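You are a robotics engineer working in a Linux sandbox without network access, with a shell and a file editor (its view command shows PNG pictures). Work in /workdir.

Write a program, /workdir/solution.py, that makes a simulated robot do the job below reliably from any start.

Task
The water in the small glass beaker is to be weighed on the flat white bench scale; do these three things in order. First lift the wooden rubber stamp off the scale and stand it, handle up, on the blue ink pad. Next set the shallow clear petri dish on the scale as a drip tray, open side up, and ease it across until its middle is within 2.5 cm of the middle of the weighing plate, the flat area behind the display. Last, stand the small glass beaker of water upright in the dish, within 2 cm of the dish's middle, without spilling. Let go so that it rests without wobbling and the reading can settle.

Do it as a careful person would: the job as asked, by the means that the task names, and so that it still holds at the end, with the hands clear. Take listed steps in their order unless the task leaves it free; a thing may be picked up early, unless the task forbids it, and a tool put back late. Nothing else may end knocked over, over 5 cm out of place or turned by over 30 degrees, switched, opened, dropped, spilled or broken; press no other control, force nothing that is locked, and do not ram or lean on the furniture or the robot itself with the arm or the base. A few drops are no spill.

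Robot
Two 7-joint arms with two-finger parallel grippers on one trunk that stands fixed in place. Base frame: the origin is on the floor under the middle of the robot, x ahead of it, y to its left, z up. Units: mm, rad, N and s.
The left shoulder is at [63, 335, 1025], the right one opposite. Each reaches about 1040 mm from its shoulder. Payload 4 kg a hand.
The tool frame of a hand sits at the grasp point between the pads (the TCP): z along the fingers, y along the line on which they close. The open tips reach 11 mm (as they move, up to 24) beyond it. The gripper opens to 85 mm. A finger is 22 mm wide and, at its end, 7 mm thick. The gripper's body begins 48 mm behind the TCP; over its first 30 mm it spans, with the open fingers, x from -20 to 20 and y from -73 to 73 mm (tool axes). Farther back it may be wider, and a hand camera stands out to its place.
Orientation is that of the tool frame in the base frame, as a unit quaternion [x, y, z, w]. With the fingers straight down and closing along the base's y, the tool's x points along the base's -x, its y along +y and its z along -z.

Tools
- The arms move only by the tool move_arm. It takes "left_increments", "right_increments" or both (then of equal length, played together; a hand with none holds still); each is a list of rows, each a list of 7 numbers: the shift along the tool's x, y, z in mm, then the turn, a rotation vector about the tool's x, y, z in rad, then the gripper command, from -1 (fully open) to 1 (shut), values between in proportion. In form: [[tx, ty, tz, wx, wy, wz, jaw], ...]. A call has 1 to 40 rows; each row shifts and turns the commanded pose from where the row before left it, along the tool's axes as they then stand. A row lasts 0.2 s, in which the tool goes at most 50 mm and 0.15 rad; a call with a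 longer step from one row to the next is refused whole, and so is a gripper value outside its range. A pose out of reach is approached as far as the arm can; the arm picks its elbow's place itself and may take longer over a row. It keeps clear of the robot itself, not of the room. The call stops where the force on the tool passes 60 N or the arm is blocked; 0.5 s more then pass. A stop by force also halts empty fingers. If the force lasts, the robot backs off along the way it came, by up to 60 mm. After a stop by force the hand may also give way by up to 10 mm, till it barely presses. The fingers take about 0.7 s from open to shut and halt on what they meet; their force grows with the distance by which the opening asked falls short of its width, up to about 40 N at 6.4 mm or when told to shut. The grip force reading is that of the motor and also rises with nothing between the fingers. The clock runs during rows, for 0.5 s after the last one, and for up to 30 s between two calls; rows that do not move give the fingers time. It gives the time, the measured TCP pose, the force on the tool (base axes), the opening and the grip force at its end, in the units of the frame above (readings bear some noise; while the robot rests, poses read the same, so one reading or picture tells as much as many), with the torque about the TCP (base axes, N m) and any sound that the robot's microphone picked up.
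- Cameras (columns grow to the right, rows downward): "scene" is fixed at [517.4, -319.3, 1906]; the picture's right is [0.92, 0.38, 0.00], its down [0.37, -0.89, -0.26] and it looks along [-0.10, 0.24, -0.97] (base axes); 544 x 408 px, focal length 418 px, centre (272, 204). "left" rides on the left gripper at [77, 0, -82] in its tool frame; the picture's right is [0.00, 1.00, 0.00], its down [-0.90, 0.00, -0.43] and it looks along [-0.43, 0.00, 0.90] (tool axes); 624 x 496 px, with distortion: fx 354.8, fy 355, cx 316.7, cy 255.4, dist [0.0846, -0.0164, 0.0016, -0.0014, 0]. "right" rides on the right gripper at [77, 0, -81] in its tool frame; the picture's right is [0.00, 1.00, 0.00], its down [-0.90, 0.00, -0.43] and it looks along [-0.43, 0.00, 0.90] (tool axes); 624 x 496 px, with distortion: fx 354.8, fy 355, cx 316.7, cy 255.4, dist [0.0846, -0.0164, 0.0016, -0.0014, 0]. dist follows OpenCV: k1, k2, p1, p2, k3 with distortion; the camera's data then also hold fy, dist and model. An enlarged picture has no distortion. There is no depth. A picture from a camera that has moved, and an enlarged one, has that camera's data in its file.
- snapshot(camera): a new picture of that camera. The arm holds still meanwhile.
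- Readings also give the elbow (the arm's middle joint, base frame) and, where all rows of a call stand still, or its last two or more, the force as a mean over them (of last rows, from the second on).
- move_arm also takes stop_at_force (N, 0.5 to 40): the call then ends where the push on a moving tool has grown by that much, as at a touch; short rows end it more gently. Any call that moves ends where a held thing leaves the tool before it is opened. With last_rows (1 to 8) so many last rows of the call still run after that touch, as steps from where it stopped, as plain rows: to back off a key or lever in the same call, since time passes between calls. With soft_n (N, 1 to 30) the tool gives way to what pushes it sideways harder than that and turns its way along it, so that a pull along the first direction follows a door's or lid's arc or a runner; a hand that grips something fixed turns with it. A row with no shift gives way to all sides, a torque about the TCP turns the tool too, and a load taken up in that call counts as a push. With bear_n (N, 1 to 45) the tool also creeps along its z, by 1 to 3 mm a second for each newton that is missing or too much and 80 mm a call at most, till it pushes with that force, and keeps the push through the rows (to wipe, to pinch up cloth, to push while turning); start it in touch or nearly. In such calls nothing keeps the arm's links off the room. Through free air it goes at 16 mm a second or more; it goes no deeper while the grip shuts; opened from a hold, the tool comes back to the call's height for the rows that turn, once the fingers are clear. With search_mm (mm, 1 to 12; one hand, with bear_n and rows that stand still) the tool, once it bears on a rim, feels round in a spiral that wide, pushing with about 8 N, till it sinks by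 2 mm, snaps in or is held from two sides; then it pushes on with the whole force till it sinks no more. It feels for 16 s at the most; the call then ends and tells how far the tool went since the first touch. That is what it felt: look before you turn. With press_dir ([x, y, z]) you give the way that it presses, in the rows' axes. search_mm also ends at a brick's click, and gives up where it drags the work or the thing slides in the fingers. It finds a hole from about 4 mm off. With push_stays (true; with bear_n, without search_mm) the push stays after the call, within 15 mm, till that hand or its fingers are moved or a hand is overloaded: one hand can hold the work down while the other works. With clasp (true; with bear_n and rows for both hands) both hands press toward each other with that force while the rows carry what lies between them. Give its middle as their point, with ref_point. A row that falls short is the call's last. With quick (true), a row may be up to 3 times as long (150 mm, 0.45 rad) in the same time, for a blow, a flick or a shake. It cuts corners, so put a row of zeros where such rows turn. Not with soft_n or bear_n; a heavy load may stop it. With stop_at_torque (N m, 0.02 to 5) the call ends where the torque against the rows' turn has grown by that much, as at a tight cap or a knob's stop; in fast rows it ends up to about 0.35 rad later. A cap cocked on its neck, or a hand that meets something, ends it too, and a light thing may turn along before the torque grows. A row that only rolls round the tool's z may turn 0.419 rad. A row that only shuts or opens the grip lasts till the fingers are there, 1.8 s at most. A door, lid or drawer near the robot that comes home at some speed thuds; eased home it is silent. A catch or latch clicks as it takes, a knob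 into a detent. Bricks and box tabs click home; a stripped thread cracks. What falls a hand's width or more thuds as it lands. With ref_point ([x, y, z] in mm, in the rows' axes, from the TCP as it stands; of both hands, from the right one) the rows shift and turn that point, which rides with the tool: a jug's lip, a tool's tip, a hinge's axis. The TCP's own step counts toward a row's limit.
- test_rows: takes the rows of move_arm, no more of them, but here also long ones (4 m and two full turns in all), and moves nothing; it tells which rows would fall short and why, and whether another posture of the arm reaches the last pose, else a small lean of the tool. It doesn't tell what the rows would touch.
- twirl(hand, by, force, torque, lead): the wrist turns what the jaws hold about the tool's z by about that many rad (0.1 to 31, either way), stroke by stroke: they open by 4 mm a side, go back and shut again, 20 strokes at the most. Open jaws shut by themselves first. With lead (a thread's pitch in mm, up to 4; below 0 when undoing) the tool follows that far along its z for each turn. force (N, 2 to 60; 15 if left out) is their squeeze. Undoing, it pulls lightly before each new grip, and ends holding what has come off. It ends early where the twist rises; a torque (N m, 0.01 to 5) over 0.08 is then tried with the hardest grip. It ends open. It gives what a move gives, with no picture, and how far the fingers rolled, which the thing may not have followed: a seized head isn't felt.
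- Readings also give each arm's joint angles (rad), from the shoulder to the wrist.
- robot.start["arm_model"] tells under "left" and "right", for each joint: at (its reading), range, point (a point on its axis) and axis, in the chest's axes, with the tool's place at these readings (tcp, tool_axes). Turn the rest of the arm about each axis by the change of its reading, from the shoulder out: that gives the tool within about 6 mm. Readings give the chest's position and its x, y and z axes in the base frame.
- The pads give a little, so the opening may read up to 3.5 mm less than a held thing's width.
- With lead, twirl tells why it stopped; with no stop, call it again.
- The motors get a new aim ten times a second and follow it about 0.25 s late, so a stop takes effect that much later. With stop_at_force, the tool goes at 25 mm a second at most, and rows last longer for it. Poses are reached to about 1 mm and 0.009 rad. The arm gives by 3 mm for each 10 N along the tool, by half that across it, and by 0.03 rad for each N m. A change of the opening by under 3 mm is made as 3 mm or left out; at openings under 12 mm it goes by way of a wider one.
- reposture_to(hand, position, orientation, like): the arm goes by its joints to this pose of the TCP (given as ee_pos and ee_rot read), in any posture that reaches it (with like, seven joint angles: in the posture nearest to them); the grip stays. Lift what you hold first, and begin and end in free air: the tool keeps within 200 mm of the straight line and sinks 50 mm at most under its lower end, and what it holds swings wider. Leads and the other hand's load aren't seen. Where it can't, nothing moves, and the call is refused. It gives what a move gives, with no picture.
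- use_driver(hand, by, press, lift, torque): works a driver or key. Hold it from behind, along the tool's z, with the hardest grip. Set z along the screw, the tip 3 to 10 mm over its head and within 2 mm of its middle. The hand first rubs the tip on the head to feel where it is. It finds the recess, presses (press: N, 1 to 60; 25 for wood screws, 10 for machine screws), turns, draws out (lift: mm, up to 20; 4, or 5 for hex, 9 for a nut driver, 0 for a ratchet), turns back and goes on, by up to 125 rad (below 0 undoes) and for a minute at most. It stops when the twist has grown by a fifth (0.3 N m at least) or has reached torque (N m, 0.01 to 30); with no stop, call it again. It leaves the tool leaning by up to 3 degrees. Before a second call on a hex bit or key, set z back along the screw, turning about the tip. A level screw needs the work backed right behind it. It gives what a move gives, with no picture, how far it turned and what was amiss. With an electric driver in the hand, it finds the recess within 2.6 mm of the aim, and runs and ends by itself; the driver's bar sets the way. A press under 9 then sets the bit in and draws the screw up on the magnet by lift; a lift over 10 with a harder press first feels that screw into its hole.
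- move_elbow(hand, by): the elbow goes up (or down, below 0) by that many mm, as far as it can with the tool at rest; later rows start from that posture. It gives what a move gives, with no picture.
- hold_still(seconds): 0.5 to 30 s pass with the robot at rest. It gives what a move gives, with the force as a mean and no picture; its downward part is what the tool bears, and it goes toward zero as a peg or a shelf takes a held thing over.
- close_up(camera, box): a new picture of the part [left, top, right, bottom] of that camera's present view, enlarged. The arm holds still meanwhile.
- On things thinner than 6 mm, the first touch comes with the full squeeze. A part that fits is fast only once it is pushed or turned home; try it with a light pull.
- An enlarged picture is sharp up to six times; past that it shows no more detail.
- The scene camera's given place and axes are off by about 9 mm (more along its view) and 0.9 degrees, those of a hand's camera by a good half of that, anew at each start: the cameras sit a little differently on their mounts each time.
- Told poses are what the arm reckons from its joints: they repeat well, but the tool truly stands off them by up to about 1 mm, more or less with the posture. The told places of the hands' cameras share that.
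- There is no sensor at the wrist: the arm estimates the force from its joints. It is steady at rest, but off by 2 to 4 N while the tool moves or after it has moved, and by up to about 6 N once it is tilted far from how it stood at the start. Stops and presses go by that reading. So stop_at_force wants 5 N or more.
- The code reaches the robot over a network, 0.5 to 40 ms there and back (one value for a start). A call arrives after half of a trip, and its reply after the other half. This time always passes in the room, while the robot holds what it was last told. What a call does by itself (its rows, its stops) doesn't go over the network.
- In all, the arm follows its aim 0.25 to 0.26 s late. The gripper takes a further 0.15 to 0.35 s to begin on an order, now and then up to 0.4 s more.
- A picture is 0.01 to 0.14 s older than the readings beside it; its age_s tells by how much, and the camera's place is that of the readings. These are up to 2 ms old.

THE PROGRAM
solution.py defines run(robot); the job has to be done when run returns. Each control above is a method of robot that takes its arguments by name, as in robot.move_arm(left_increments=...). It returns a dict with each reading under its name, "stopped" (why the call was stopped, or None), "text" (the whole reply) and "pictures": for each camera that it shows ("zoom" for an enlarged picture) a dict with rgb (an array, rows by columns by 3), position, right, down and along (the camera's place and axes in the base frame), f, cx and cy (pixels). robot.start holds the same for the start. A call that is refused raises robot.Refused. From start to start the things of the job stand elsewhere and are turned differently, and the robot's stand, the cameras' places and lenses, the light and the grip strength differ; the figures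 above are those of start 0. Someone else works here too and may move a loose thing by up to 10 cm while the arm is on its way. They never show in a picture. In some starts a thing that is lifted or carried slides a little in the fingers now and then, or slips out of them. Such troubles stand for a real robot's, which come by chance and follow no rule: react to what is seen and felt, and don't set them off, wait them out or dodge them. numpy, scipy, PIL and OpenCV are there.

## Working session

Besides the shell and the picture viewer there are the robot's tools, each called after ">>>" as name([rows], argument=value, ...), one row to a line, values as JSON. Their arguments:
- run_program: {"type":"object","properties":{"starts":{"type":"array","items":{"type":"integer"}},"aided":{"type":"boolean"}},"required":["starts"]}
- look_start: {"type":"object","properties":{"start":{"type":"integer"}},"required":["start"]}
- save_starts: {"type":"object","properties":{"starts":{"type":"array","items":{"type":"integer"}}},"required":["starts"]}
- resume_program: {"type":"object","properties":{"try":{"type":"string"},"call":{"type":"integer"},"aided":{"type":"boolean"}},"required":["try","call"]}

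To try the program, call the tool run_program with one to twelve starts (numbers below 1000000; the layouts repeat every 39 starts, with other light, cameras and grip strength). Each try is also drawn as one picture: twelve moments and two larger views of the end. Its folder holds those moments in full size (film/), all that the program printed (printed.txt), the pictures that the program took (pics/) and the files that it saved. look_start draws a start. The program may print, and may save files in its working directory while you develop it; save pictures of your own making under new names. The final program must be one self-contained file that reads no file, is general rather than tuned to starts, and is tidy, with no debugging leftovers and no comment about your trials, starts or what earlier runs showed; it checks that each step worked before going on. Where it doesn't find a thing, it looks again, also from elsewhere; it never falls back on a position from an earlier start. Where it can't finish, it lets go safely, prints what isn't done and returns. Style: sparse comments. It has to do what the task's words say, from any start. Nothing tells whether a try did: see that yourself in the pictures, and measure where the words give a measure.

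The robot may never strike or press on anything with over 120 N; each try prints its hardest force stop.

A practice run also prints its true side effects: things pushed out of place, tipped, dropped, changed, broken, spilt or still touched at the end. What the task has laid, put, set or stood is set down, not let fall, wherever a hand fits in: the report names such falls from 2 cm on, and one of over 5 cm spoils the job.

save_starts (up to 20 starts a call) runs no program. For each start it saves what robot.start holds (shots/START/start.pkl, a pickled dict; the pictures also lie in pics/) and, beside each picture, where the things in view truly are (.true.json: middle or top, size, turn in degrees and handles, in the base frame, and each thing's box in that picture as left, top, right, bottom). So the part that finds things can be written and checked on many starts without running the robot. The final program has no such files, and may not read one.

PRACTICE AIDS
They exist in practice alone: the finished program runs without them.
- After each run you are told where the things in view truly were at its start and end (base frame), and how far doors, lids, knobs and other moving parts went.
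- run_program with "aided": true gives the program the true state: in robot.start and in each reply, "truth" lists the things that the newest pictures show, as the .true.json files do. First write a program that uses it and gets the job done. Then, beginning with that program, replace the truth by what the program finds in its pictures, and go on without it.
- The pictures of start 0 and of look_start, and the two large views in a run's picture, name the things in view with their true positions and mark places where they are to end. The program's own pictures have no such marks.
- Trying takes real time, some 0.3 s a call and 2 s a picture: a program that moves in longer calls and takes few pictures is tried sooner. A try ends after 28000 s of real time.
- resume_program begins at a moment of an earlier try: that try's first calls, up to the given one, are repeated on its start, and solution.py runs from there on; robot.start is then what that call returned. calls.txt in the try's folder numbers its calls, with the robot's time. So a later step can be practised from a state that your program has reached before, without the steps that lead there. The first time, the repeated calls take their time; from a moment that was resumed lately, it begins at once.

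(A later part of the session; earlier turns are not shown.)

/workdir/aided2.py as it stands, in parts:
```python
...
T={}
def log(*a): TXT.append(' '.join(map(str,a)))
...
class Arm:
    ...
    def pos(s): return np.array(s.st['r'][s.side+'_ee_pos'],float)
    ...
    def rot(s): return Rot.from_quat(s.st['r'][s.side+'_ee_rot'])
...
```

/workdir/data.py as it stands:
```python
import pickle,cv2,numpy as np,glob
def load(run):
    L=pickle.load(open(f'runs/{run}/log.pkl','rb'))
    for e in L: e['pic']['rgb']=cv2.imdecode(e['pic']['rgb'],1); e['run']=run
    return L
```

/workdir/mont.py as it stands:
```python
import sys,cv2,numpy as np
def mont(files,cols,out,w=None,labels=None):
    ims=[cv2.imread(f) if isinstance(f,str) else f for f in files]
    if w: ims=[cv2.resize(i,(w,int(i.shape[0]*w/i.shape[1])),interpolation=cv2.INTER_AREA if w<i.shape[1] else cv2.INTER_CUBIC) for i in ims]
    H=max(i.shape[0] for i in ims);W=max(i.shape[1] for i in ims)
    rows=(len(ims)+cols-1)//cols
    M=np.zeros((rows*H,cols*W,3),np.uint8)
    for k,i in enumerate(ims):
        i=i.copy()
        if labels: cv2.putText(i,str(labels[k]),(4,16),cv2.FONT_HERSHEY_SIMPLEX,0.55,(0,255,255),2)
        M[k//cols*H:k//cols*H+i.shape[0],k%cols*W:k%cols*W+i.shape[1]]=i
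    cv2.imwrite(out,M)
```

View /workdir/v/a.png

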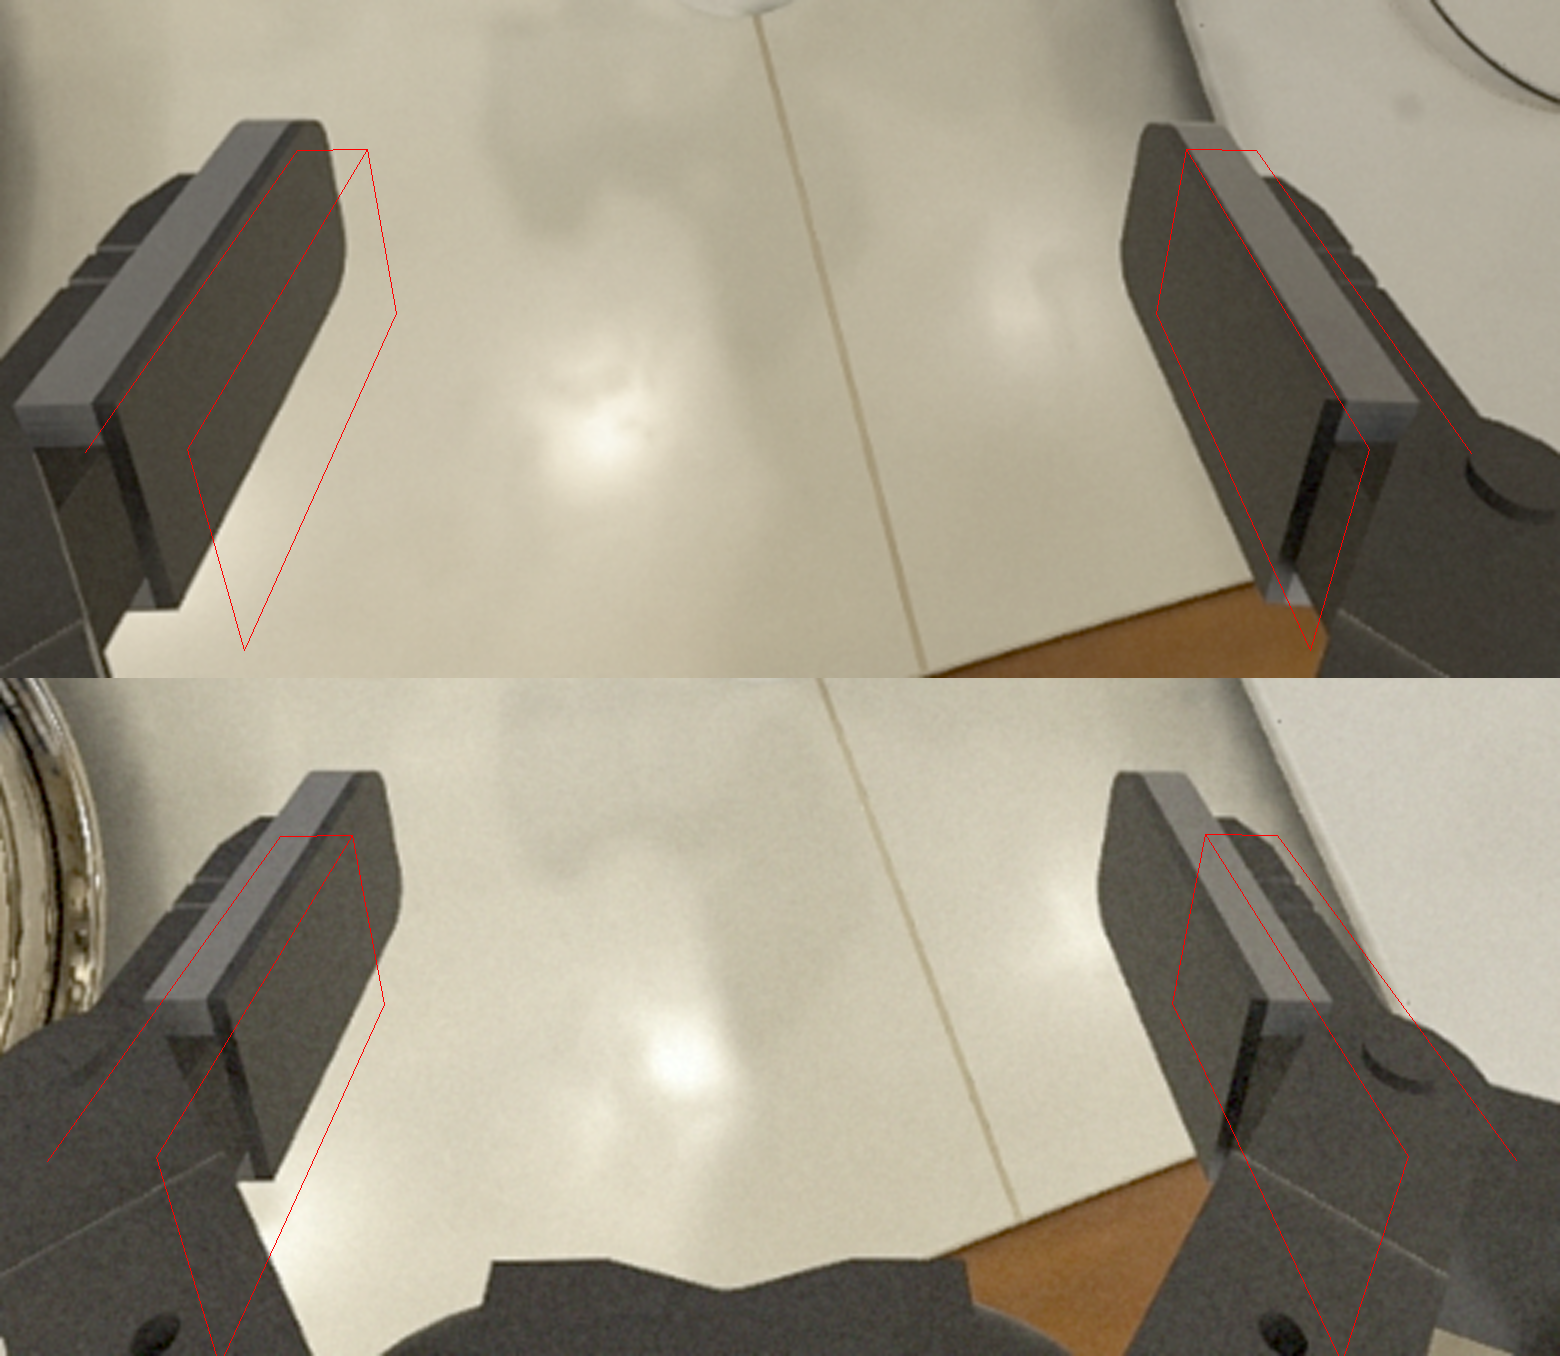

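```bash
cd /workdir; cat > vis_cam.py <<'E'
import cv2
import numpy as np
from scipy import ndimage, optimize
from scipy.spatial.transform import Rotation as Rot


def at(xy, z):
    return np.array([xy[0], xy[1], z], float)


def unit(angle):
    return np.array([np.cos(angle), np.sin(angle)])


def wrap(angle, period=2 * np.pi):
    return (angle + period / 2) % period - period / 2


def tip_reach(gap):
    """How far the finger tips stand beyond the TCP at this opening."""
    return 24 - 13 * (max(gap, 0) / 85) ** 2.5


def sample(image, uv):
    return ndimage.map_coordinates(image, [uv[..., 1], uv[..., 0]], order=1, mode="nearest")


class View:
    """A picture with its camera; `mount` corrects a hand camera's place and roll."""

    def __init__(self, pic, mount=np.zeros(4), tool=None):
        self.pic = pic
        told = np.array([pic["right"], pic["down"], pic["along"]], float)
        self.pos = np.array(pic["position"], float) + mount[:3] @ told
        self.axes = Rot.from_rotvec([0, 0, mount[3]]).as_matrix() @ told
        self.rgb = np.asarray(pic["rgb"], np.float32)
        self.clear = np.ones(self.rgb.shape[:2], np.uint8)
        if tool is not None:
            self.hide_fingers(*tool)

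    def project(self, points):
        q = (points - self.pos) @ self.axes.T
        depth = np.maximum(q[..., 2], 1.0)
        x, y = np.clip(q[..., 0] / depth, -1.5, 1.5), np.clip(q[..., 1] / depth, -1.5, 1.5)
        k1, k2, p1, p2, k3 = self.pic.get("dist", np.zeros(5))
        r2 = x * x + y * y
        gain = 1 + r2 * (k1 + r2 * (k2 + r2 * k3))
        u = x * gain + 2 * p1 * x * y + p2 * (r2 + 2 * x * x)
        v = y * gain + p1 * (r2 + 2 * y * y) + 2 * p2 * x * y
        f = self.pic["f"]
        return np.stack([self.pic["cx"] + f * u, self.pic["cy"] + self.pic.get("fy", f) * v], -1)

    def hide(self, points):
        hull = cv2.convexHull(self.project(points).astype(np.int32))
        cv2.fillConvexPoly(self.clear, hull, 0)

    def hide_fingers(self, pos, rot, gap):
        tip, inner = tip_reach(gap) + 1, gap / 2 - 1
        pad = [(12, inner, tip), (12, inner + 10, tip), (12, inner, tip - 39), (12, inner + 10, tip - 39)]
        link = [(8, inner + 17, tip - 10), (8, inner + 5, tip - 10), (16, inner + 32, tip - 45),
                (21, inner + 3, tip - 45), (21, 75, -48), (21, 12, -55)]
        for part in (pad, link):
            for side in (1, -1):
                corners = [(s * x, side * y, z) for x, y, z in part for s in (1, -1)]
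                self.hide(rot.apply(corners) + pos)
        self.hide(rot.apply([(x, y, z) for x in (-25, 25) for y in (-30, 30) for z in (-47, -60)]) + pos)

    def onto(self, point, z):
        """Where the line of sight through `point` meets the height z."""
        return (self.pos + (point - self.pos) * (z - self.pos[2]) / (point[2] - self.pos[2]))[:2]


def fit_mount(pic, pos, rot, gap):
    """A hand camera's mounting error, from where the open fingers show in its picture."""
    tip, inner = tip_reach(gap), gap / 2
    edges = [((11, inner + 1.5, tip), (11, inner + 6, tip), (0, 0, 1), 8),
             ((8, inner, tip), (-7, inner, tip), (0, -1, 0), 12),
             ((-11, inner, tip - 4), (-11, inner, tip - 30), (-1, 0, 0), 16),
             ((11, inner + 7.5, tip - 1), (11, inner + 7.5, tip - 6), (0, 1, 0), 5)]
    points, outward = [], []
    for side in (1, -1):
        for a, b, out, n in edges:
            points += list(np.linspace(a, b, n) * (1, side, 1))
            outward += [np.multiply(out, (1, side, 1))] * n
    points, outward = rot.apply(points) + pos, rot.apply(outward)
    view = View(pic)
    light = np.log(view.rgb.mean(2) + 15)
    uv = view.project(points)
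    tangent = np.gradient(uv, axis=0)
    last = np.cumsum([e[3] for e in edges] * 2) - 1
    tangent[last], tangent[last[:-1] + 1] = tangent[last - 1], tangent[last[:-1] + 2]
    normal = tangent[:, ::-1] * (1, -1) / np.linalg.norm(tangent, axis=1)[:, None]
    normal *= np.sign(((view.project(points + outward) - uv) * normal).sum(1))[:, None]

    def contrast(seen, image, reach):
        step = sample(image, seen + reach * normal) - sample(image, seen - reach * normal)
        return np.tanh(step / 0.8).mean(-1)

    grid = np.mgrid[-18:18.1:1, -18:18.1:1, -22:22.1:2].reshape(3, -1).T
    coarse = contrast(view.project(points - (grid @ view.axes)[:, None]), cv2.GaussianBlur(light, (0, 0), 1.5), 3)
    guess = np.append(grid[np.argmax(coarse)], 0)

    def misfit(m, image, reach):
        turned = view.pos + (points - m[:3] @ view.axes - view.pos) @ view.axes.T @ Rot.from_rotvec(
            [0, 0, m[3] / 50]).as_matrix().T @ view.axes
        return -contrast(view.project(turned), image, reach)

    for image, reach in ((cv2.GaussianBlur(light, (0, 0), 1.5), 2), (cv2.GaussianBlur(view.rgb.mean(2) / 60, (0, 0), 1), 1)):
        guess, cost = climb(lambda m: misfit(m, image, reach), guess, 0.5)
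    return guess / (1, 1, 1, 50), -misfit(guess, light, 3)


def climb(cost, start, size):
    start = np.asarray(start, float)
    simplex = np.vstack([start, start + np.eye(len(start)) * size])
    best = optimize.minimize(cost, start, method="Nelder-Mead",
                             options={"initial_simplex": simplex, "xatol": 0.03, "fatol": 1e-4})
    return best.x, best.fun


class Plan:
    """A view redrawn as seen from straight above, true to scale at the height z."""

    def __init__(self, view, z, centre, half, step):
        self.z, self.step = z, step
        n = int(half / step)
        self.origin = np.asarray(centre[:2], float) - n * step
        self.xy = self.origin + step * np.stack(np.meshgrid(np.arange(2 * n + 1), np.arange(2 * n + 1)), -1)
        uv = view.project(np.dstack([self.xy, np.full(self.xy.shape[:2], float(z))])).astype(np.float32)
        blur = 0.4 * step * view.pic["f"] / (view.pos[2] - z)
        rgb = cv2.GaussianBlur(view.rgb, (0, 0), max(blur, 0.6))
        self.rgb = cv2.remap(rgb, uv, None, cv2.INTER_LINEAR, borderMode=cv2.BORDER_REPLICATE)
        self.seen = cv2.erode(cv2.remap(view.clear, uv, None, cv2.INTER_NEAREST), np.ones((5, 5))).astype(np.float32)

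    def cell(self, xy):
        return (np.asarray(xy) - self.origin) / self.step
E
cat > t_cal.py <<'E'
from data import *
from vis_cam import *
import time,sys
np.set_printoptions(precision=1,suppress=True,linewidth=170)
M={}
for run in sorted(x.split('/')[1] for x in glob.glob('runs/006_*')):
    L=load(run)
    for cam in ['left','right']:
        o=[]
        for e in L:
            if e['cam']==cam and e['gap']>84 and e['tag'] in('pad_far','scale_far','stamp_1','glass_far','scale_far2','beaker_0'):
                t=time.time();m,q=fit_mount(e['pic'],e['pos'],Rot.from_quat(e['quat']),e['gap']);o.append((q,m))
        print(run,cam,*[f'{m*[1,1,1,57.3]} {q:.2f}' for q,m in o[:3]],round(time.time()-t,1))
        M[run,cam]=max(o,key=lambda x:x[0])[1]
pickle.dump(M,open('mounts.pkl','wb'))
print(np.mean(list(M.values()),0),np.std(list(M.values()),0))
E
python3 t_cal.py
```

```text
006_start0 left [-0.9 -3.2  6.5 -0. ] 0.47 [-1.3 -1.4  5.5  0.1] 0.52 [-0.8 -1.5  5.5 -0. ] 0.64 0.3
006_start0 right [-3.5 -2.   3.4  0. ] 0.48 [-4.2 -1.   0.3  0.3] 0.49 [-3.6 -2.5 -0.1 -0.7] 0.57 0.3
006_start1 left [ 4.3  3.8  0.3 -0.4] 0.70 [4.4 4.4 0.3 0.1] 0.60 [ 4.6  4.7  0.3 -0.1] 0.67 0.3
006_start1 right [ 2.2 -5.3  4.8  0.2] 0.46 [ 2.6 -4.   1.5  0. ] 0.46 [ 2.3 -3.6  1.6  0.1] 0.63 0.3
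006_start2 left [  1.9  -1.5 -10.2   0.1] 0.76 [  2.2  -0.6 -11.1  -0.8] 0.63 [  1.6  -1.  -10.3   0.1] 0.83 0.3
006_start2 right [-1.1 -4.1 -8.8 -0.4] 0.64 [ -4.   -4.6 -17.6   0.7] 0.54 [-0.2 -3.9 -8.1 -0.4] 0.86 0.3
006_start3 left [ 0.7  1.5  5.7 -0.4] 0.56 [-0.8  2.1  4.3  0.7] 0.50 [-0.6  1.9  3.8  0.6] 0.68 0.3
006_start3 right [-2.9  7.4  3.9 -0.3] 0.48 [-2.5  7.8  5.1 -0.2] 0.49 [-5.5  5.  -1.9  0.3] 0.50 0.3
006_start4 left [  2.9   4.8 -15.7   0.1] 0.75 [  2.6   4.9 -14.7   0.5] 0.61 [  3.3   4.8 -15.9   0.2] 0.85 0.3
006_start4 right [1.1 2.3 9.6 0.1] 0.51 [0.7 4.1 9.  0.2] 0.51 [1.3 4.  8.6 0.1] 0.69 0.3
006_start5 left [ 2.6 -2.   3.9  1.2] 0.51 [ 3.3 -1.1  4.1  0.3] 0.48 [ 3.8 -1.1  4.3  0.2] 0.67 0.3
006_start5 right [ 6.2  5.4  2.9 -0.1] 0.74 [ 6.6  7.1  2.7 -0.4] 0.58 [ 5.5  7.4  2.7 -0.2] 0.53 0.3
006_start6 left [-0.9  4.3 -4.1  0.3] 0.76 [-0.7  4.3 -4.6 -0.2] 0.61 [-0.5  4.  -4.1  0.1] 0.68 0.3
006_start6 right [-0.6  6.4 -4.6  0.4] 0.75 [-0.3  6.5 -3.6  0.2] 0.60 [-1.3  6.6 -5.4  0.2] 0.66 0.3
006_start8 left [ 1.6 -1.   7.3 -0.5] 0.55 [ 1.2 -1.5  7.1 -0.3] 0.50 [ 1.4 -1.1  7.  -0.3] 0.59 0.3
006_start8 right [ 2.3  1.5 -0.5 -0. ] 0.66 [ 3.   3.5 -0.7  0.2] 0.59 [ 2.3  1.9 -1.6 -0.7] 0.57 0.3
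[ 0.9  1.4 -0.7  0. ] [2.9 3.4 6.4 0. ]
```

```bash
cd /workdir; cat > t_o.py <<'E'
from data import *
from vis_cam import *
from mont import *
M=pickle.load(open('mounts.pkl','rb'))
def view(e): return View(e['pic'],M[e['run'],e['cam']],(e['pos'],Rot.from_quat(e['quat']),e['gap']))
def get(run,tag): return next(e for e in load(run) if e['tag']==tag)
def show(e,name,z,half,step):
    p=Plan(view(e),z,e['truth'][name]['centre'],half,step);im=p.rgb[...,::-1].clip(0,255).astype('u1').copy()
    im[p.seen==0]=im[p.seen==0]//2+np.array([60,0,60],'u1')
    n=im.shape[0]//2
    for k in range(-12,13):
        c=n+int(round(k*10/step));cv2.line(im,(c,n-3-3*(k%5==0)),(c,n+3),(0,0,255));cv2.line(im,(n-3-3*(k%5==0),c),(n+3,c),(0,0,255))
    return im
if __name__=='__main__':
  ims=[show(get('006_start2','scale_far2'),'bench scale',928,125,.5),show(get('006_start2','dish_0'),'petri dish',924,62.5,.25),show(get('006_start2','beaker_0'),'small beaker',945,62.5,.25),
     show(get('006_start2','scale_far'),'rubber stamp',948,62.5,.25),show(get('006_start0','after_lost'),'rubber stamp',925,62.5,.25),show(get('006_start2','stamp_carry'),'ink pad',922,125,.5)]
  mont(ims,3,'v/a.png')
E
python3 t_o.py
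```

```text
(no output)
```

View /workdir/v/a.png

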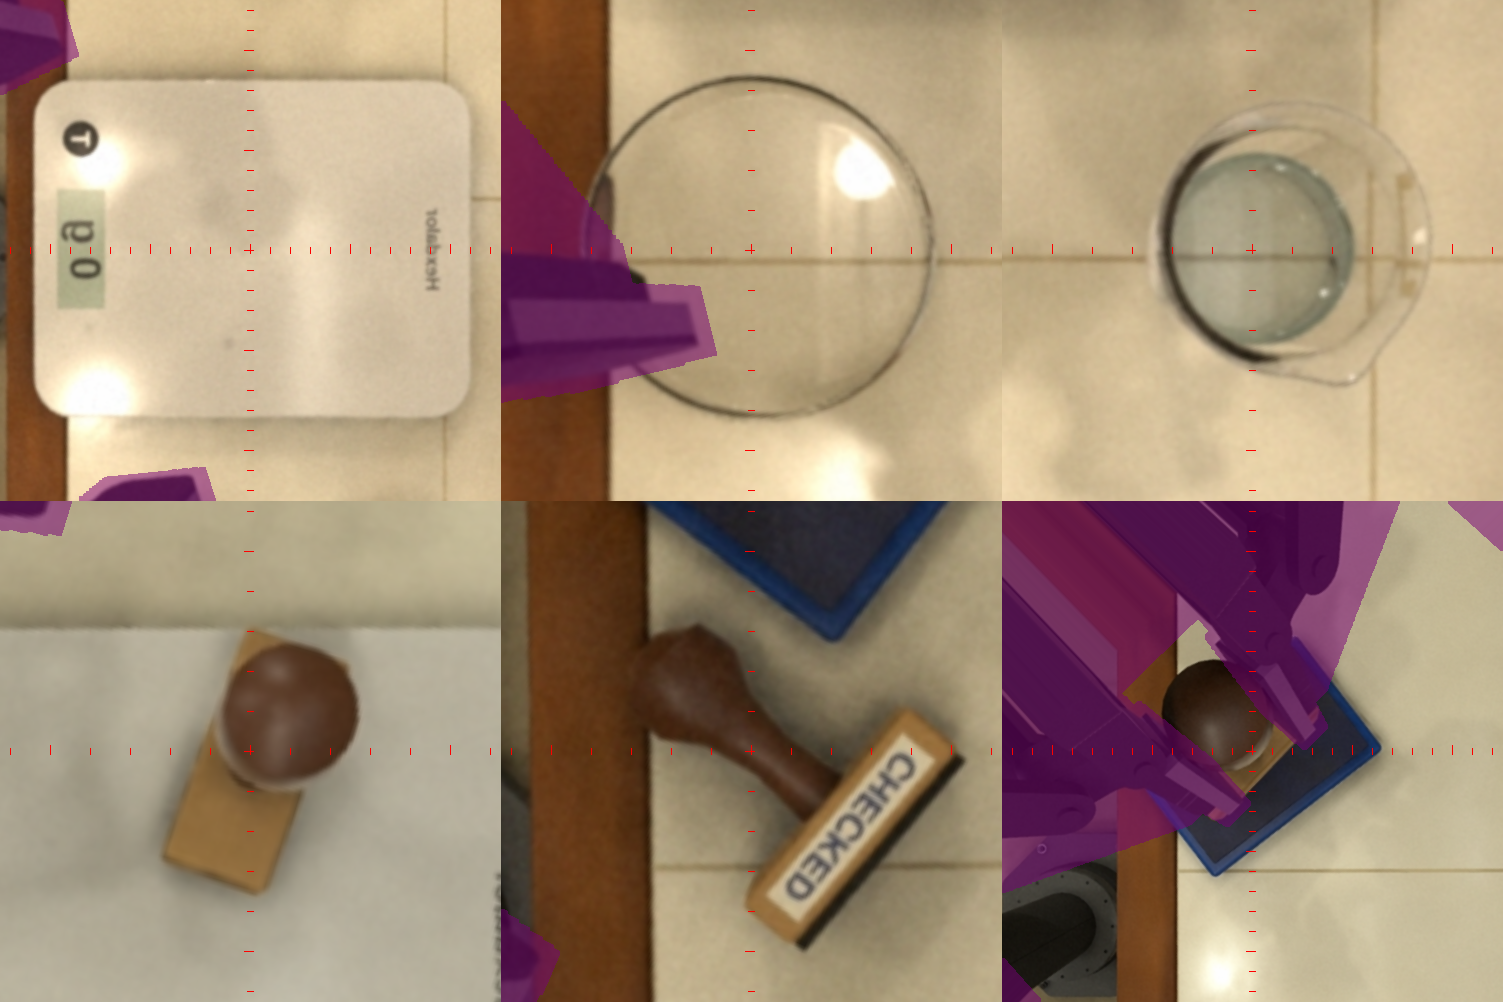

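```bash
cd /workdir; cat > t_col.py <<'E'
from t_o import *
np.set_printoptions(precision=2,suppress=True,linewidth=170)
def feats(rgb):
    l=np.log(rgb+8);return np.stack([l.mean(-1),l[...,0]-l[...,1],l[...,0]-l[...,2]],-1)
S={}
for run in sorted(x.split('/')[1] for x in glob.glob('runs/006_*')):
  for e in load(run):
    if e['tag'] not in ('scale_far','stamp_0','stamp_1','pad_far','glass_far','beaker_0','beaker_1','done','stamp_done'):continue
    v=view(e);F=feats(cv2.GaussianBlur(v.rgb,(0,0),1));T=e['truth']
    lum=F[...,0];ref=np.median(F[(lum>np.percentile(lum,45))&(v.clear>0)],0)
    def add(n,X):
        uv=v.project(np.array(X,float)).round().astype(int)
        ok=(uv>=0).all(1)&(uv[:,0]<624)&(uv[:,1]<496);uv=uv[ok];uv=uv[v.clear[uv[:,1],uv[:,0]]>0]
        if len(uv)>3:S.setdefault(n,[]).append(np.median(F[uv[:,1],uv[:,0]]-ref,0))
    S.setdefault('ref',[]).append(ref)
    ring=lambda c,r,z:[at(np.array(c[:2])+r*unit(a),z) for a in np.arange(12)*.52]
    s=T['rubber stamp'];sc=np.array(T['bench scale']['centre'])
    if s['tilt']<10 and e['cam']=='right' and e['tag']!='pad_far':
        add('knob',ring(s['centre'],7,s['centre'][2]+35));u=unit(np.radians(s['yaw']))
        add('block',[at(np.array(s['centre'][:2])+k*u,s['centre'][2]-19) for k in (-28,-27,-26,-25,25,26,27,28)])
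    add('wood',[[sc[0]-125,sc[1]+y,910] for y in range(-400,400,20)])
    if e['tag']=='pad_far':add('ink',ring(T['ink pad']['centre'],25,922))
    if e['cam']=='left':add('water' if e['tag']!='done' else 'water_s',ring(T['small beaker']['centre'],14,T['small beaker']['centre'][2]-2))
    add('display',[sc+[-85,y,9] for y in (-28,-27,-26,26,27,28)])
    add('scale',[sc+[x,y,9] for x in (-50,0,50,90) for y in (-70,70)])
for k,v in S.items(): print(k,len(v),*np.percentile(v,[0,10,50,90,100],axis=0).T)
E
python3 t_col.py
```

```text
ref 71 [4.83 4.93 5.11 5.31 5.46] [0.01 0.03 0.06 0.1  0.11] [0.14 0.19 0.26 0.32 0.33]
wood 47 [-1.34 -1.16 -1.03 -0.76 -0.62] [0.1  0.21 0.41 0.44 0.45] [0.23 0.42 0.87 0.98 1.06]
ink 8 [-1.21 -1.21 -1.18 -1.16 -1.16] [-0.06 -0.06 -0.06 -0.05 -0.05] [-0.47 -0.47 -0.45 -0.44 -0.43]
scale 49 [-0.06 -0.03 -0.    0.01  0.05] [-0.02 -0.02 -0.01 -0.01 -0.  ] [-0.1  -0.09 -0.08 -0.04 -0.01]
knob 31 [-1.15 -1.13 -1.07 -0.95 -0.86] [0.26 0.27 0.3  0.33 0.34] [0.31 0.34 0.42 0.49 0.55]
block 31 [-0.74 -0.66 -0.55 -0.48 -0.46] [0.2  0.21 0.22 0.24 0.25] [0.48 0.5  0.54 0.57 0.65]
display 28 [-0.45 -0.34 -0.26 -0.18 -0.15] [-0.1  -0.09 -0.09 -0.02  0.1 ] [-0.1  -0.08 -0.07  0.06  0.29]
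water 24 [-0.35 -0.3  -0.22 -0.18 -0.17] [-0.06 -0.06 -0.05 -0.04 -0.04] [-0.13 -0.11 -0.06 -0.04 -0.04]
water_s 8 [-0.37 -0.36 -0.31 -0.23 -0.18] [-0.06 -0.06 -0.06 -0.05 -0.05] [-0.14 -0.12 -0.1  -0.09 -0.09]
```

```bash
cd /workdir; python3 - <<'E'
s=open('vis_cam.py').read()
i=s.index('class Plan:')
s=s[:i]
s=s.replace('''            self.hide_fingers(*tool)
''','''            self.hide_fingers(*tool)
        tone = tones(self.rgb[::4, ::4])[self.clear[::4, ::4] > 0]
        self.white = np.median(tone[tone[:, 0] >= np.percentile(tone[:, 0], 50)], axis=0)
''').replace('''class View:''','''def tones(rgb):
    """Brightness, red over green and red over blue, all logarithmic."""
    log = np.log(rgb + 8)
    return np.dstack([log.mean(2), log[..., 0] - log[..., 1], log[..., 0] - log[..., 2]])


def ramp(x, zero, one):
    return np.clip((x - zero) / (one - zero), 0, 1)


class View:''')
open('vis_cam.py','w').write(s)
E
cat > vis_find.py <<'E'
class Plan:
    """A view redrawn as seen from straight above, true to scale at the height z."""

    def __init__(self, view, z, centre, half, step):
        n = int(half / step)
        self.step = step
        self.origin = np.asarray(centre[:2], float) - n * step
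        self.xy = self.origin + step * np.dstack(np.meshgrid(np.arange(2 * n + 1), np.arange(2 * n + 1)))
        uv = view.project(np.dstack([self.xy, np.full(self.xy.shape[:2], float(z))])).astype(np.float32)
        blur = 0.35 * step * view.pic["f"] / max(view.pos[2] - z, 50)
        rgb = cv2.GaussianBlur(view.rgb, (0, 0), max(blur, 0.6))
        self.rgb = cv2.remap(rgb, uv, None, cv2.INTER_LINEAR, borderMode=cv2.BORDER_REPLICATE)
        self.seen = cv2.erode(cv2.remap(view.clear, uv, None, cv2.INTER_NEAREST), np.ones((3, 3))).astype(np.float32)
        self.tone = tones(self.rgb) - view.white
        self.cues = {}

    def cue(self, name):
        if name not in self.cues:
            self.cues[name] = self.edges() if name == "edge" else CUES[name](*np.moveaxis(self.tone, 2, 0)) * self.seen
        return self.cues[name]

    def edges(self):
        """Edge strength (up to 1) with twice the edge's direction as its complex angle."""
        tone = self.tone * np.float32([1, 1, 1])
        slope = (cv2.Sobel(tone, cv2.CV_32F, 1, 0) + 1j * cv2.Sobel(tone, cv2.CV_32F, 0, 1)) / 8
        square = (slope ** 2).sum(2)
        real, imag, power = (cv2.GaussianBlur(x, (0, 0), 1.0) for x in (square.real, square.imag, (abs(slope) ** 2).sum(2)))
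        return (real + 1j * imag) / (power + 0.014 ** 2) * self.seen


CUES = {
    "light": lambda v, rg, rb: ramp(v, -0.6, -0.3),
    "dark": lambda v, rg, rb: ramp(v, -0.4, -0.8),
    "ink": lambda v, rg, rb: ramp(rb, -0.18, -0.32) * ramp(v, -0.2, -0.5),
    "green": lambda v, rg, rb: ramp(rg, 0.0, -0.05) * ramp(v, -0.9, -0.6) * ramp(rb, -0.45, -0.3),
    "knob": lambda v, rg, rb: ramp(v, -0.45, -0.7) * ramp(rg, 0.08, 0.18) * ramp(rb, 0.85, 0.65),
    "block": lambda v, rg, rb: ramp(v, -1.1, -0.85) * ramp(rg, 0.4, 0.3) * ramp(rb, 0.25, 0.4),
    "wood": lambda v, rg, rb: ramp(rg, 0.07, 0.15) * ramp(rb, 0.95, 0.8),
}


def circle(radius, centre=0):
    normal = np.exp(2j * np.pi * np.arange(int(4 * radius)) / int(4 * radius))
    return centre + radius * normal, normal


def outline(length, width, corner=0.0, centre=0):
    points, normals = [], []
    for turn, (a, b) in enumerate([(length, width), (width, length)] * 2):
        side = a / 2 + 1j * np.arange(-b / 2 + corner + 1, b / 2 - corner, 1.5)
        arc = np.exp(1j * np.linspace(0, np.pi / 2, int(corner)))
        points += [side * 1j ** turn, (a / 2 - corner + 1j * (b / 2 - corner) + corner * arc) * 1j ** turn]
        normals += [np.full(len(side), 1j ** turn), arc * 1j ** turn]
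    return centre + np.concatenate(points), np.concatenate(normals)


def patch(length, width, centre=0):
    x, y = np.meshgrid(np.linspace(-0.5, 0.5, int(length / 2.5) + 1), np.linspace(-0.5, 0.5, int(width / 2.5) + 1))
    return centre + (length * x + 1j * width * y).ravel(), None


def ring(inner, outer, centre=0):
    points = patch(2 * outer, 2 * outer)[0]
    return centre + points[(abs(points) >= inner) & (abs(points) <= outer)], None


class Shape:
    """How a thing looks from above: parts of (cue, weight, height over its foot, (points, normals))."""

    def __init__(self, name, period, least, parts):
        self.name, self.period, self.least, self.parts = name, period, least, parts
        self.radius = max(abs(part[3][0]).max() for part in parts)
        self.total = sum(part[1] for part in parts if part[1] > 0)


SCALE = Shape("scale", 2 * np.pi, 0.5, [
    ("edge", 3, 18, outline(218, 168, 18)), ("edge", 1, 18, outline(23.5, 60, centre=-85)),
    ("edge", 0.7, 18, circle(9, -85.5 - 55j)), ("dark", 0.5, 18, ring(5, 7.5, -85.5 - 55j)),
    ("green", 0.7, 18, patch(18, 54, -85)), ("dark", -1.5, 18, patch(160, 150, 20))])
PAD = Shape("ink pad", np.pi, 0.5, [
    ("edge", 1, 11, outline(109, 74)), ("ink", 1, 12, outline(100, 65)), ("ink", 0.5, 12, outline(86, 51)),
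    ("ink", -1.5, 12, outline(124, 89))])
STAMP = Shape("stamp", np.pi, 0.5, [
    ("knob", 1, 66, ring(0, 11)), ("edge", 1, 66, circle(13.7)), ("edge", 1, 19, outline(61, 28)),
    ("block", 0.7, 19, patch(10, 22, 23)), ("block", 0.7, 19, patch(10, 22, -23)),
    ("wood", 0.5, 19, patch(54, 22)), ("wood", -1.5, 12, outline(84, 52))])
DISH = Shape("dish", 0, 0.4, [("edge", 1, 13, circle(43))])
BEAKER = Shape("beaker", 0, 0.4, [
    ("edge", 1, 35, circle(23.5)), ("green", 1, 35, ring(0, 20)), ("green", -0.8, 35, ring(29, 36))])


class Find:
    def __init__(self, shape, xy, yaw, foot, score):
        self.shape, self.xy, self.yaw, self.foot, self.score = shape, np.asarray(xy, float), yaw, foot, score

    def point(self, offset):
        spot = offset * np.exp(1j * self.yaw)
        return self.xy + (spot.real, spot.imag)

    def local(self, xy):
        return (np.asarray(xy)[..., :2] - self.xy) @ (1, 1j) * np.exp(-1j * self.yaw)


def plans_for(view, shape, foot, centre, half, step):
    return {z: Plan(view, foot + z, centre, half, step) for z in {part[2] for part in shape.parts}}


def search(view, shape, foot, centre, within):
    """The best match of the shape on a coarse grid, at most `within` from `centre`."""
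    step = 3.0 if shape.radius > 60 else 2.0
    plans = plans_for(view, shape, foot, centre, within + shape.radius + 3 * step, step)
    xy = next(iter(plans.values())).xy
    outside = np.linalg.norm(xy - centre[:2], axis=2) > within
    n = int(shape.radius / step) + 2
    best = Find(shape, centre[:2], 0, foot, -1)
    for yaw in np.linspace(0, shape.period, int(shape.period * shape.radius / step / 2.5) + 1, endpoint=False):
        score = np.zeros(outside.shape)
        for cue, weight, z, (points, normals) in shape.parts:
            cells = points * np.exp(1j * yaw) / step
            cells = np.round(cells.imag).astype(int) + n, np.round(cells.real).astype(int) + n

            def gather(image, values):
                kernel = np.zeros((2 * n + 1, 2 * n + 1), np.float32)
                np.add.at(kernel, cells, values / len(points))
                return cv2.filter2D(image.astype(np.float32), -1, kernel)

            image = plans[z].cue(cue)
            if cue == "edge":
                wanted = (normals * np.exp(1j * yaw)) ** 2
                value = gather(image.real, wanted.real) + gather(image.imag, wanted.imag)
            else:
                value = gather(image, 1.0)
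            score += weight / shape.total * value / np.maximum(gather(plans[z].seen, 1.0), 0.6)
        score[outside] = -1
        if score.max() > best.score:
            best = Find(shape, xy.reshape(-1, 2)[np.argmax(score)], yaw, foot, score.max())
    return best


def refine(view, guess):
    shape = guess.shape
    step = max(0.8, 0.9 * (view.pos[2] - guess.foot) / view.pic["f"])
    plans = plans_for(view, shape, guess.foot, guess.xy, shape.radius + 15, step)

    def score(q):
        turn = np.exp(1j * (guess.yaw + q[2] / shape.radius * bool(shape.period)))
        result = 0
        for cue, weight, z, (points, normals) in shape.parts:
            spots = points * turn
            cells = (np.c_[spots.real, spots.imag] + guess.xy + q[:2] - plans[z].origin) / step
            values = sample(plans[z].cue(cue), cells)
            if cue == "edge":
                values = (values * np.conj(normals * turn) ** 2).real
            result += weight * values.mean() / max(sample(plans[z].seen, cells).mean(), 0.6)
        return result / shape.total

    q, cost = climb(lambda q: -score(q), np.zeros(3), 1.5)
    return Find(shape, guess.xy + q[:2], guess.yaw + q[2] / shape.radius * bool(shape.period), guess.foot, -cost)


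def detect(view, shape, feet, centre, within):
    """The best match of the shape, standing at any of the heights `feet`."""
    return max((refine(view, search(view, shape, foot, np.asarray(centre, float), within)) for foot in feet),
               key=lambda find: find.score)
E
cat > t_det.py <<'E'
import sys,time
from data import *
exec(open('vis_cam.py').read()+'\n'+open('vis_find.py').read())
np.set_printoptions(precision=2,suppress=True,linewidth=170)
M=pickle.load(open('mounts.pkl','rb'))
def view(e): return View(e['pic'],M[e['run'],e['cam']],(e['pos'],Rot.from_quat(e['quat']),e['gap']))
CASES={'bench scale':(SCALE,9,['scale_far','scale_far2','stamp_0','dish_done','dish_carry','done']),'ink pad':(PAD,6,['pad_far','stamp_carry','stamp_done']),
 'rubber stamp':(STAMP,38,['scale_far','stamp_0','stamp_1','stamp_done']),'petri dish':(DISH,7,['glass_far','dish_0','dish_1','dish_done','done']),'small beaker':(BEAKER,37,['glass_far','beaker_0','beaker_1','beaker_2','beaker_lift','done'])}
if __name__=='__main__':
 runs=[load(x.split('/')[1]) for x in sorted(glob.glob('runs/006_*'))]
 for name,(shape,h,tags) in CASES.items():
  if len(sys.argv)>1 and not any(a in name for a in sys.argv[1:]):continue
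  for tag in tags:
    o=[];t0=time.time()
    for L in runs:
      for e in L:
        if e['tag']!=tag:continue
        T=e['truth'][name]
        if T['tilt']>20:continue
        c=np.array(T['centre']);v=view(e)
        f=detect(v,shape,[c[2]-h],c[:2]+[20,-20],150)
        dy=np.degrees(wrap(f.yaw-np.radians(T['yaw']+(90 if 'scale' in name else 0)),shape.period)) if shape.period else 0
        # best false match
        v.hide(np.array([at(c[:2]+shape.radius*1.05*unit(a),z) for a in np.arange(20)*.315 for z in (c[2]-h,c[2]+h)]))
        g=detect(v,shape,[c[2]-h],c[:2],300)
        o.append([*(f.xy-c[:2]),dy,f.score,g.score])
    o=np.array(o)
    print(name,tag,len(o),'mean',o[:,:2].mean(0),'maxerr',abs(o[:,:3]).max(0),'score',np.percentile(o[:,3],[0,50]),'false',o[:,4].max().round(2),'t',round((time.time()-t0)/len(o),1))
E
python3 t_det.py
```

```text
Still running in the background as job /tmp/bash_jobs.1000/cba25cc5fe81 (pid 1777).
```

```bash
cat /tmp/bash_jobs.1000/cba25cc5fe81/stdout /tmp/bash_jobs.1000/cba25cc5fe81/stderr; top -bn1 | head -12 | tail -6
```

```text
  PID USER      PR  NI    VIRT    RES    SHR S  %CPU  %MEM     TIME+ COMMAND
 1782 agent     20   0  845720 377880  56460 R  99.2   9.3   9:52.52 python3.13
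    1 root      10 -10   65416  13264   9984 S   0.0   0.3   0:08.77 process_a+
    2 root      20   0       0      0      0 S   0.0   0.0   0:00.00 kthreadd
    3 root      20   0       0      0      0 S   0.0   0.0   0:00.00 pool_work+
    4 root       0 -20       0      0      0 I   0.0   0.0   0:00.00 kworker/R+
```

```bash
kill -- -$(cat /tmp/bash_jobs.1000/cba25cc5fe81/pid); cd /workdir; cat > t_p.py <<'E'
from t_det import *
import cProfile,pstats
e=[e for e in load('006_start2') if e['tag']=='scale_far'][0]
v=view(e)
for sh,n,foot in [(SCALE,'bench scale',910),(STAMP,'rubber stamp',928),(DISH,'petri dish',910)]:
    t=time.time();g=search(v,sh,foot,np.array(e['truth'][n]['centre'][:2]),150);t1=time.time();f=refine(v,g);print(n,t1-t,time.time()-t1,g.xy,g.score,f.xy,f.yaw,f.score,e['truth'][n]['centre'])
E
timeout 200 python3 t_p.py
```

```text
bench scale 3.6430091857910156 0.06099295616149902 [620. -47.] 0.7504092128947377 [621.52 -48.16] -0.0013574512859558408 0.8834123004455631 [620.0, -50.0, 919.0]
rubber stamp 0.9993598461151123 0.03020024299621582 [643. -94.] 0.8051019534468651 [642.57 -95.42] 1.90582488542682 0.836219614461096 [641.0, -96.0, 966.0]
petri dish 0.013005971908569336 0.009618520736694336 [571. 126.] 0.8943701386451721 [568.17 122.78] 0.0 0.9263529284655255 [567.0, 122.0, 917.0]
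```

```bash
cd /workdir; python3 - <<'E'
s=open('vis_find.py').read()
a=s.index('def search(');b=s.index('def refine(')
s=s[:a]+'''def search(view, shape, foot, centre, within):
    """The best match of the shape on a coarse grid, at most `within` from `centre`."""
    step = 3.0 if shape.radius > 60 else 2.0
    n, margin = int(within / step), int(shape.radius / step) + 2
    plans = plans_for(view, shape, foot, centre, (n + margin + 0.5) * step, step)
    xy = next(iter(plans.values())).xy[margin:-margin, margin:-margin]
    outside = np.linalg.norm(xy - centre[:2], axis=2) > within
    best = Find(shape, centre[:2], 0, foot, -1)
    for yaw in np.linspace(0, shape.period, int(shape.period * shape.radius / step / 2.5) + 1, endpoint=False):
        score = np.zeros(outside.shape, np.float32)
        for cue, weight, z, (points, normals) in shape.parts:
            some = slice(None, None, len(points) // (50 if shape.period else 100) + 1)
            cells = np.round(points[some] * np.exp(1j * yaw) / step) + margin * (1 + 1j)
            cells = cells.imag.astype(int), cells.real.astype(int)
            values = sliding_window_view(plans[z].cue(cue), outside.shape)[cells]
            seen = sliding_window_view(plans[z].seen, outside.shape)[cells].mean(0)
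            if cue == "edge":
                values = (values * np.complex64(np.conj(normals[some] * np.exp(1j * yaw)) ** 2)[:, None, None]).real
            score += weight / shape.total * values.mean(0) / np.maximum(seen, 0.6)
        score[outside] = -1
        if score.max() > best.score:
            best = Find(shape, xy.reshape(-1, 2)[np.argmax(score)], yaw, foot, score.max())
    return best


'''+s[b:]
s=s.replace("self.tone = tones(self.rgb) - view.white","self.tone = np.float32(tones(self.rgb) - view.white)")
s=s.replace("        tone = self.tone * np.float32([1, 1, 1])\n","").replace("cv2.Sobel(tone,","cv2.Sobel(self.tone,")
open('vis_find.py','w').write(s)
s=open('vis_cam.py').read()
s=s.replace("from scipy import ndimage","from numpy.lib.stride_tricks import sliding_window_view\nfrom scipy import ndimage")
open('vis_cam.py','w').write(s)
s=open('t_det.py').read()
s=s.replace("c[:2]+[20,-20],150)","c[:2]+[20,-20],100)").replace("g=detect(v,shape,[c[2]-h],c[:2],300)","g=detect(v,shape,[c[2]-h],c[:2],250) if tag==tags[0] or not shape.period else Find(shape,c[:2],0,0,0)").replace("1))\n","1),flush=True)\n")
open('t_det.py','w').write(s)
E
timeout 200 python3 t_p.py; export OMP_NUM_THREADS=1; (timeout 500 python3 t_det.py scale pad > o1.txt 2>&1 &) ; timeout 500 python3 t_det.py stamp dish beaker; sleep 20; cat o1.txt
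```

```text
bench scale 0.6708974838256836 0.0655217170715332 [620. -47.] 0.7613179 [621.52 -48.16] -0.0013574512859558408 0.8834123004455631 [620.0, -50.0, 919.0]
rubber stamp 0.3934967517852783 0.03564739227294922 [643. -94.] 0.8084447 [642.57 -95.42] 1.90582488542682 0.836219614461096 [641.0, -96.0, 966.0]
petri dish 0.02755141258239746 0.010113954544067383 [571. 126.] 0.89207935 [568.17 122.78] 0.0 0.9263529284655255 [567.0, 122.0, 917.0]
rubber stamp scale_far 8 mean [1.31 0.49] maxerr [3.49 3.22 1.8 ] score [0.77 0.87] false 0.29 t 1.1
rubber stamp stamp_0 8 mean [1.88 0.73] maxerr [3.93 3.27 4.43] score [0.79 0.9 ] false 0.0 t 0.1
rubber stamp stamp_1 8 mean [0.89 1.15] maxerr [2.05 2.88 4.39] score [0.78 0.88] false 0.0 t 0.1
rubber stamp stamp_done 7 mean [1.14 0.35] maxerr [3.3  2.41 0.8 ] score [0.86 0.9 ] false 0.0 t 0.1
petri dish glass_far 8 mean [2.34 0.78] maxerr [3.95 3.96 0.  ] score [0.86 0.89] false 0.86 t 0.1
petri dish dish_0 13 mean [0.47 0.74] maxerr [3.6 2.9 0. ] score [0.88 0.93] false 0.69 t 0.1
petri dish dish_1 11 mean [-0.41 -1.52] maxerr [ 9.   13.08  0.  ] score [0.91 0.94] false 0.66 t 0.1
petri dish dish_done 8 mean [ 7.57 -8.73] maxerr [48.51 75.46  0.  ] score [0.22 0.97] false 0.55 t 0.1
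petri dish done 8 mean [-0.47  0.14] maxerr [2.06 1.97 0.  ] score [0.75 0.83] false 0.64 t 0.1
small beaker glass_far 8 mean [ 3.42 -0.25] maxerr [5.93 3.05 0.  ] score [0.7  0.83] false 0.54 t 0.1
small beaker beaker_0 8 mean [ 2.15 -0.1 ] maxerr [4.17 0.9  0.  ] score [0.86 0.9 ] false 0.55 t 0.1
small beaker beaker_1 8 mean [ 0.59 -0.29] maxerr [2.2  1.43 0.  ] score [0.85 0.88] false 0.47 t 0.1
small beaker beaker_2 8 mean [ 0.99 -0.27] maxerr [2.  1.1 0. ] score [0.79 0.83] false 0.52 t 0.1
small beaker beaker_lift 8 mean [ 0.82 -0.32] maxerr [3.76 3.66 0.  ] score [0.81 0.86] false 0.43 t 0.1
small beaker done 8 mean [ 1.65 -0.38] maxerr [4.09 2.46 0.  ] score [0.84 0.87] false 0.5 t 0.1
bench scale scale_far 8 mean [0.92 0.68] maxerr [4.15 3.12 0.59] score [0.73 0.87] false 0.41 t 1.5
bench scale scale_far2 8 mean [ 0.63 -0.25] maxerr [3.89 3.04 0.76] score [0.9  0.92] false 0.0 t 0.2
bench scale stamp_0 8 mean [0.78 0.72] maxerr [3.59 2.88 0.54] score [0.66 0.85] false 0.0 t 0.2
bench scale dish_done 8 mean [ 0.16 -0.16] maxerr [2.8  1.88 0.85] score [0.86 0.92] false 0.0 t 0.2
bench scale dish_carry 8 mean [13.68 35.66] maxerr [ 23.16  58.44 179.4 ] score [0.16 0.27] false 0.0 t 0.2
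bench scale done 8 mean [ 2.34 -1.11] maxerr [16.55  5.92 98.58] score [0.26 0.71] false 0.0 t 0.2
ink pad pad_far 8 mean [1.78 0.57] maxerr [3.99 2.61 0.8 ] score [0.98 0.98] false 0.31 t 0.4
ink pad stamp_carry 7 mean [1.75 0.27] maxerr [3.93 3.2  0.91] score [0.72 0.75] false 0.0 t 0.1
ink pad stamp_done 7 mean [1.08 0.71] maxerr [2.41 3.67 0.46] score [0.96 0.98] false 0.0 t 0.1
```

```bash
cd /workdir; cat > t_h.py <<'E'
from t_det import *
from mont import *
runs=[load(x.split('/')[1]) for x in sorted(glob.glob('runs/006_*'))]
def height(v,shape,xy,yaw,foot,span):
    fs=[refine(v,Find(shape,xy,yaw,foot+d,0)) for d in span];return max(fs,key=lambda f:f.score)
for name,shape,h,tags,span in [('bench scale',SCALE,9,['scale_far'],np.arange(-9,10,1.5)),('small beaker',BEAKER,37,['beaker_lift','beaker_carry'],np.arange(-12,13,1.5)),('rubber stamp',STAMP,38,['stamp_lift','stamp_carry'],np.arange(-12,13,1.5)),('petri dish',DISH,7,['dish_lift','dish_carry'],np.arange(-12,13,1.5))]:
  for tag in tags:
    o=[]
    for L in runs:
      for e in L:
        if e['tag']==tag and e['gap']>2:
            T=e['truth'][name];c=np.array(T['centre']);f=height(view(e),shape,c[:2],np.radians(T['yaw']+(90 if 'scale' in name else 0)),c[2]-h,span)
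            o.append([*(f.xy-c[:2]),f.foot-(c[2]-h),f.score])
    o=np.array(o);print(tag,'dz',o[:,2],'s',o[:,3],'xy',abs(o[:,:2]).max(0))
# rim cue
res={}
for r,z in [(25,68),(25,72),(26,72),(27,72),(28,73)]:
    sh=Shape('rim',0,0,[('edge',1,z,circle(r))]);o=[]
    for L in runs:
      for e in L:
        if e['tag'] in('beaker_0','beaker_1','done'):
            c=np.array(e['truth']['small beaker']['centre']);v=view(e)
            w=refine(v,Find(BEAKER,c[:2],0,c[2]-37,0));f=detect(v,sh,[w.foot],w.xy,16);o.append([np.linalg.norm(f.xy-w.xy),f.score])
    print(r,z,np.percentile(o,[0,50,90,100],axis=0).T.ravel())
ims=[]
for L in runs[1:7]:
    e=[e for e in L if e['tag']=='glass_far'][0];v=view(e);p=Plan(v,910,v.pos,280,2)
    dark=cv2.morphologyEx(((p.tone[...,0]<-0.6)&(p.seen>0)).astype('u1'),cv2.MORPH_OPEN,np.ones((2,2)))
    im=p.rgb[...,::-1].clip(0,255).astype('u1').copy();im[dark>0]=(0,0,255);im[p.seen==0]=(90,0,90);ims.append(im)
mont(ims,6,'v/a.png')
E
timeout 550 python3 t_h.py
```

```text
scale_far dz [ 1.5 -1.5  0.   4.5  1.5 -1.5  1.5  0. ] s [0.88 0.89 0.88 0.84 0.87 0.87 0.86 0.79] xy [4.15 3.38]
beaker_lift dz [ 3.  3. 12.  3.  3. 12.  3.  3.] s [0.86 0.85 0.85 0.86 0.84 0.84 0.89 0.88] xy [5.39 2.05]
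beaker_carry dz [ 9.   1.5 12.  -7.5  0.  10.5 10.5  1.5] s [0.86 0.88 0.88 0.83 0.88 0.83 0.88 0.86] xy [1.51 3.31]
stamp_lift dz [ -3.    1.5 -10.5   7.5   6.    4.5  -9.  -12. ] s [0.47 0.52 0.42 0.62 0.56 0.68 0.6  0.65] xy [4.38 2.61]
stamp_carry dz [  1.5   0.   -6.  -12.    6.    4.5  -7.5] s [0.48 0.4  0.63 0.51 0.69 0.59 0.64] xy [3.48 2.13]
dish_lift dz [ 0.  -1.5 -3.  -1.5 -3.  -6.  -1.5] s [0.91 0.82 0.87 0.91 0.92 0.9  0.92] xy [2.7  1.99]
dish_carry dz [ 0.  -6.  -3.  -4.5 -1.5 -4.5 -3. ] s [0.91 0.84 0.92 0.93 0.88 0.92 0.93] xy [1.87 2.64]
25 68 [ 0.5   2.78  8.62 11.16  0.45  0.78  0.88  0.9 ]
25 72 [ 1.4   3.86  9.18 11.75  0.4   0.76  0.87  0.89]
26 72 [2.49 3.9  5.77 6.59 0.62 0.74 0.81 0.86]
27 72 [1.58 3.93 6.19 7.33 0.6  0.7  0.76 0.83]
28 73 [ 0.04  1.33 14.01 20.07  0.5   0.71  0.81  0.84]
```

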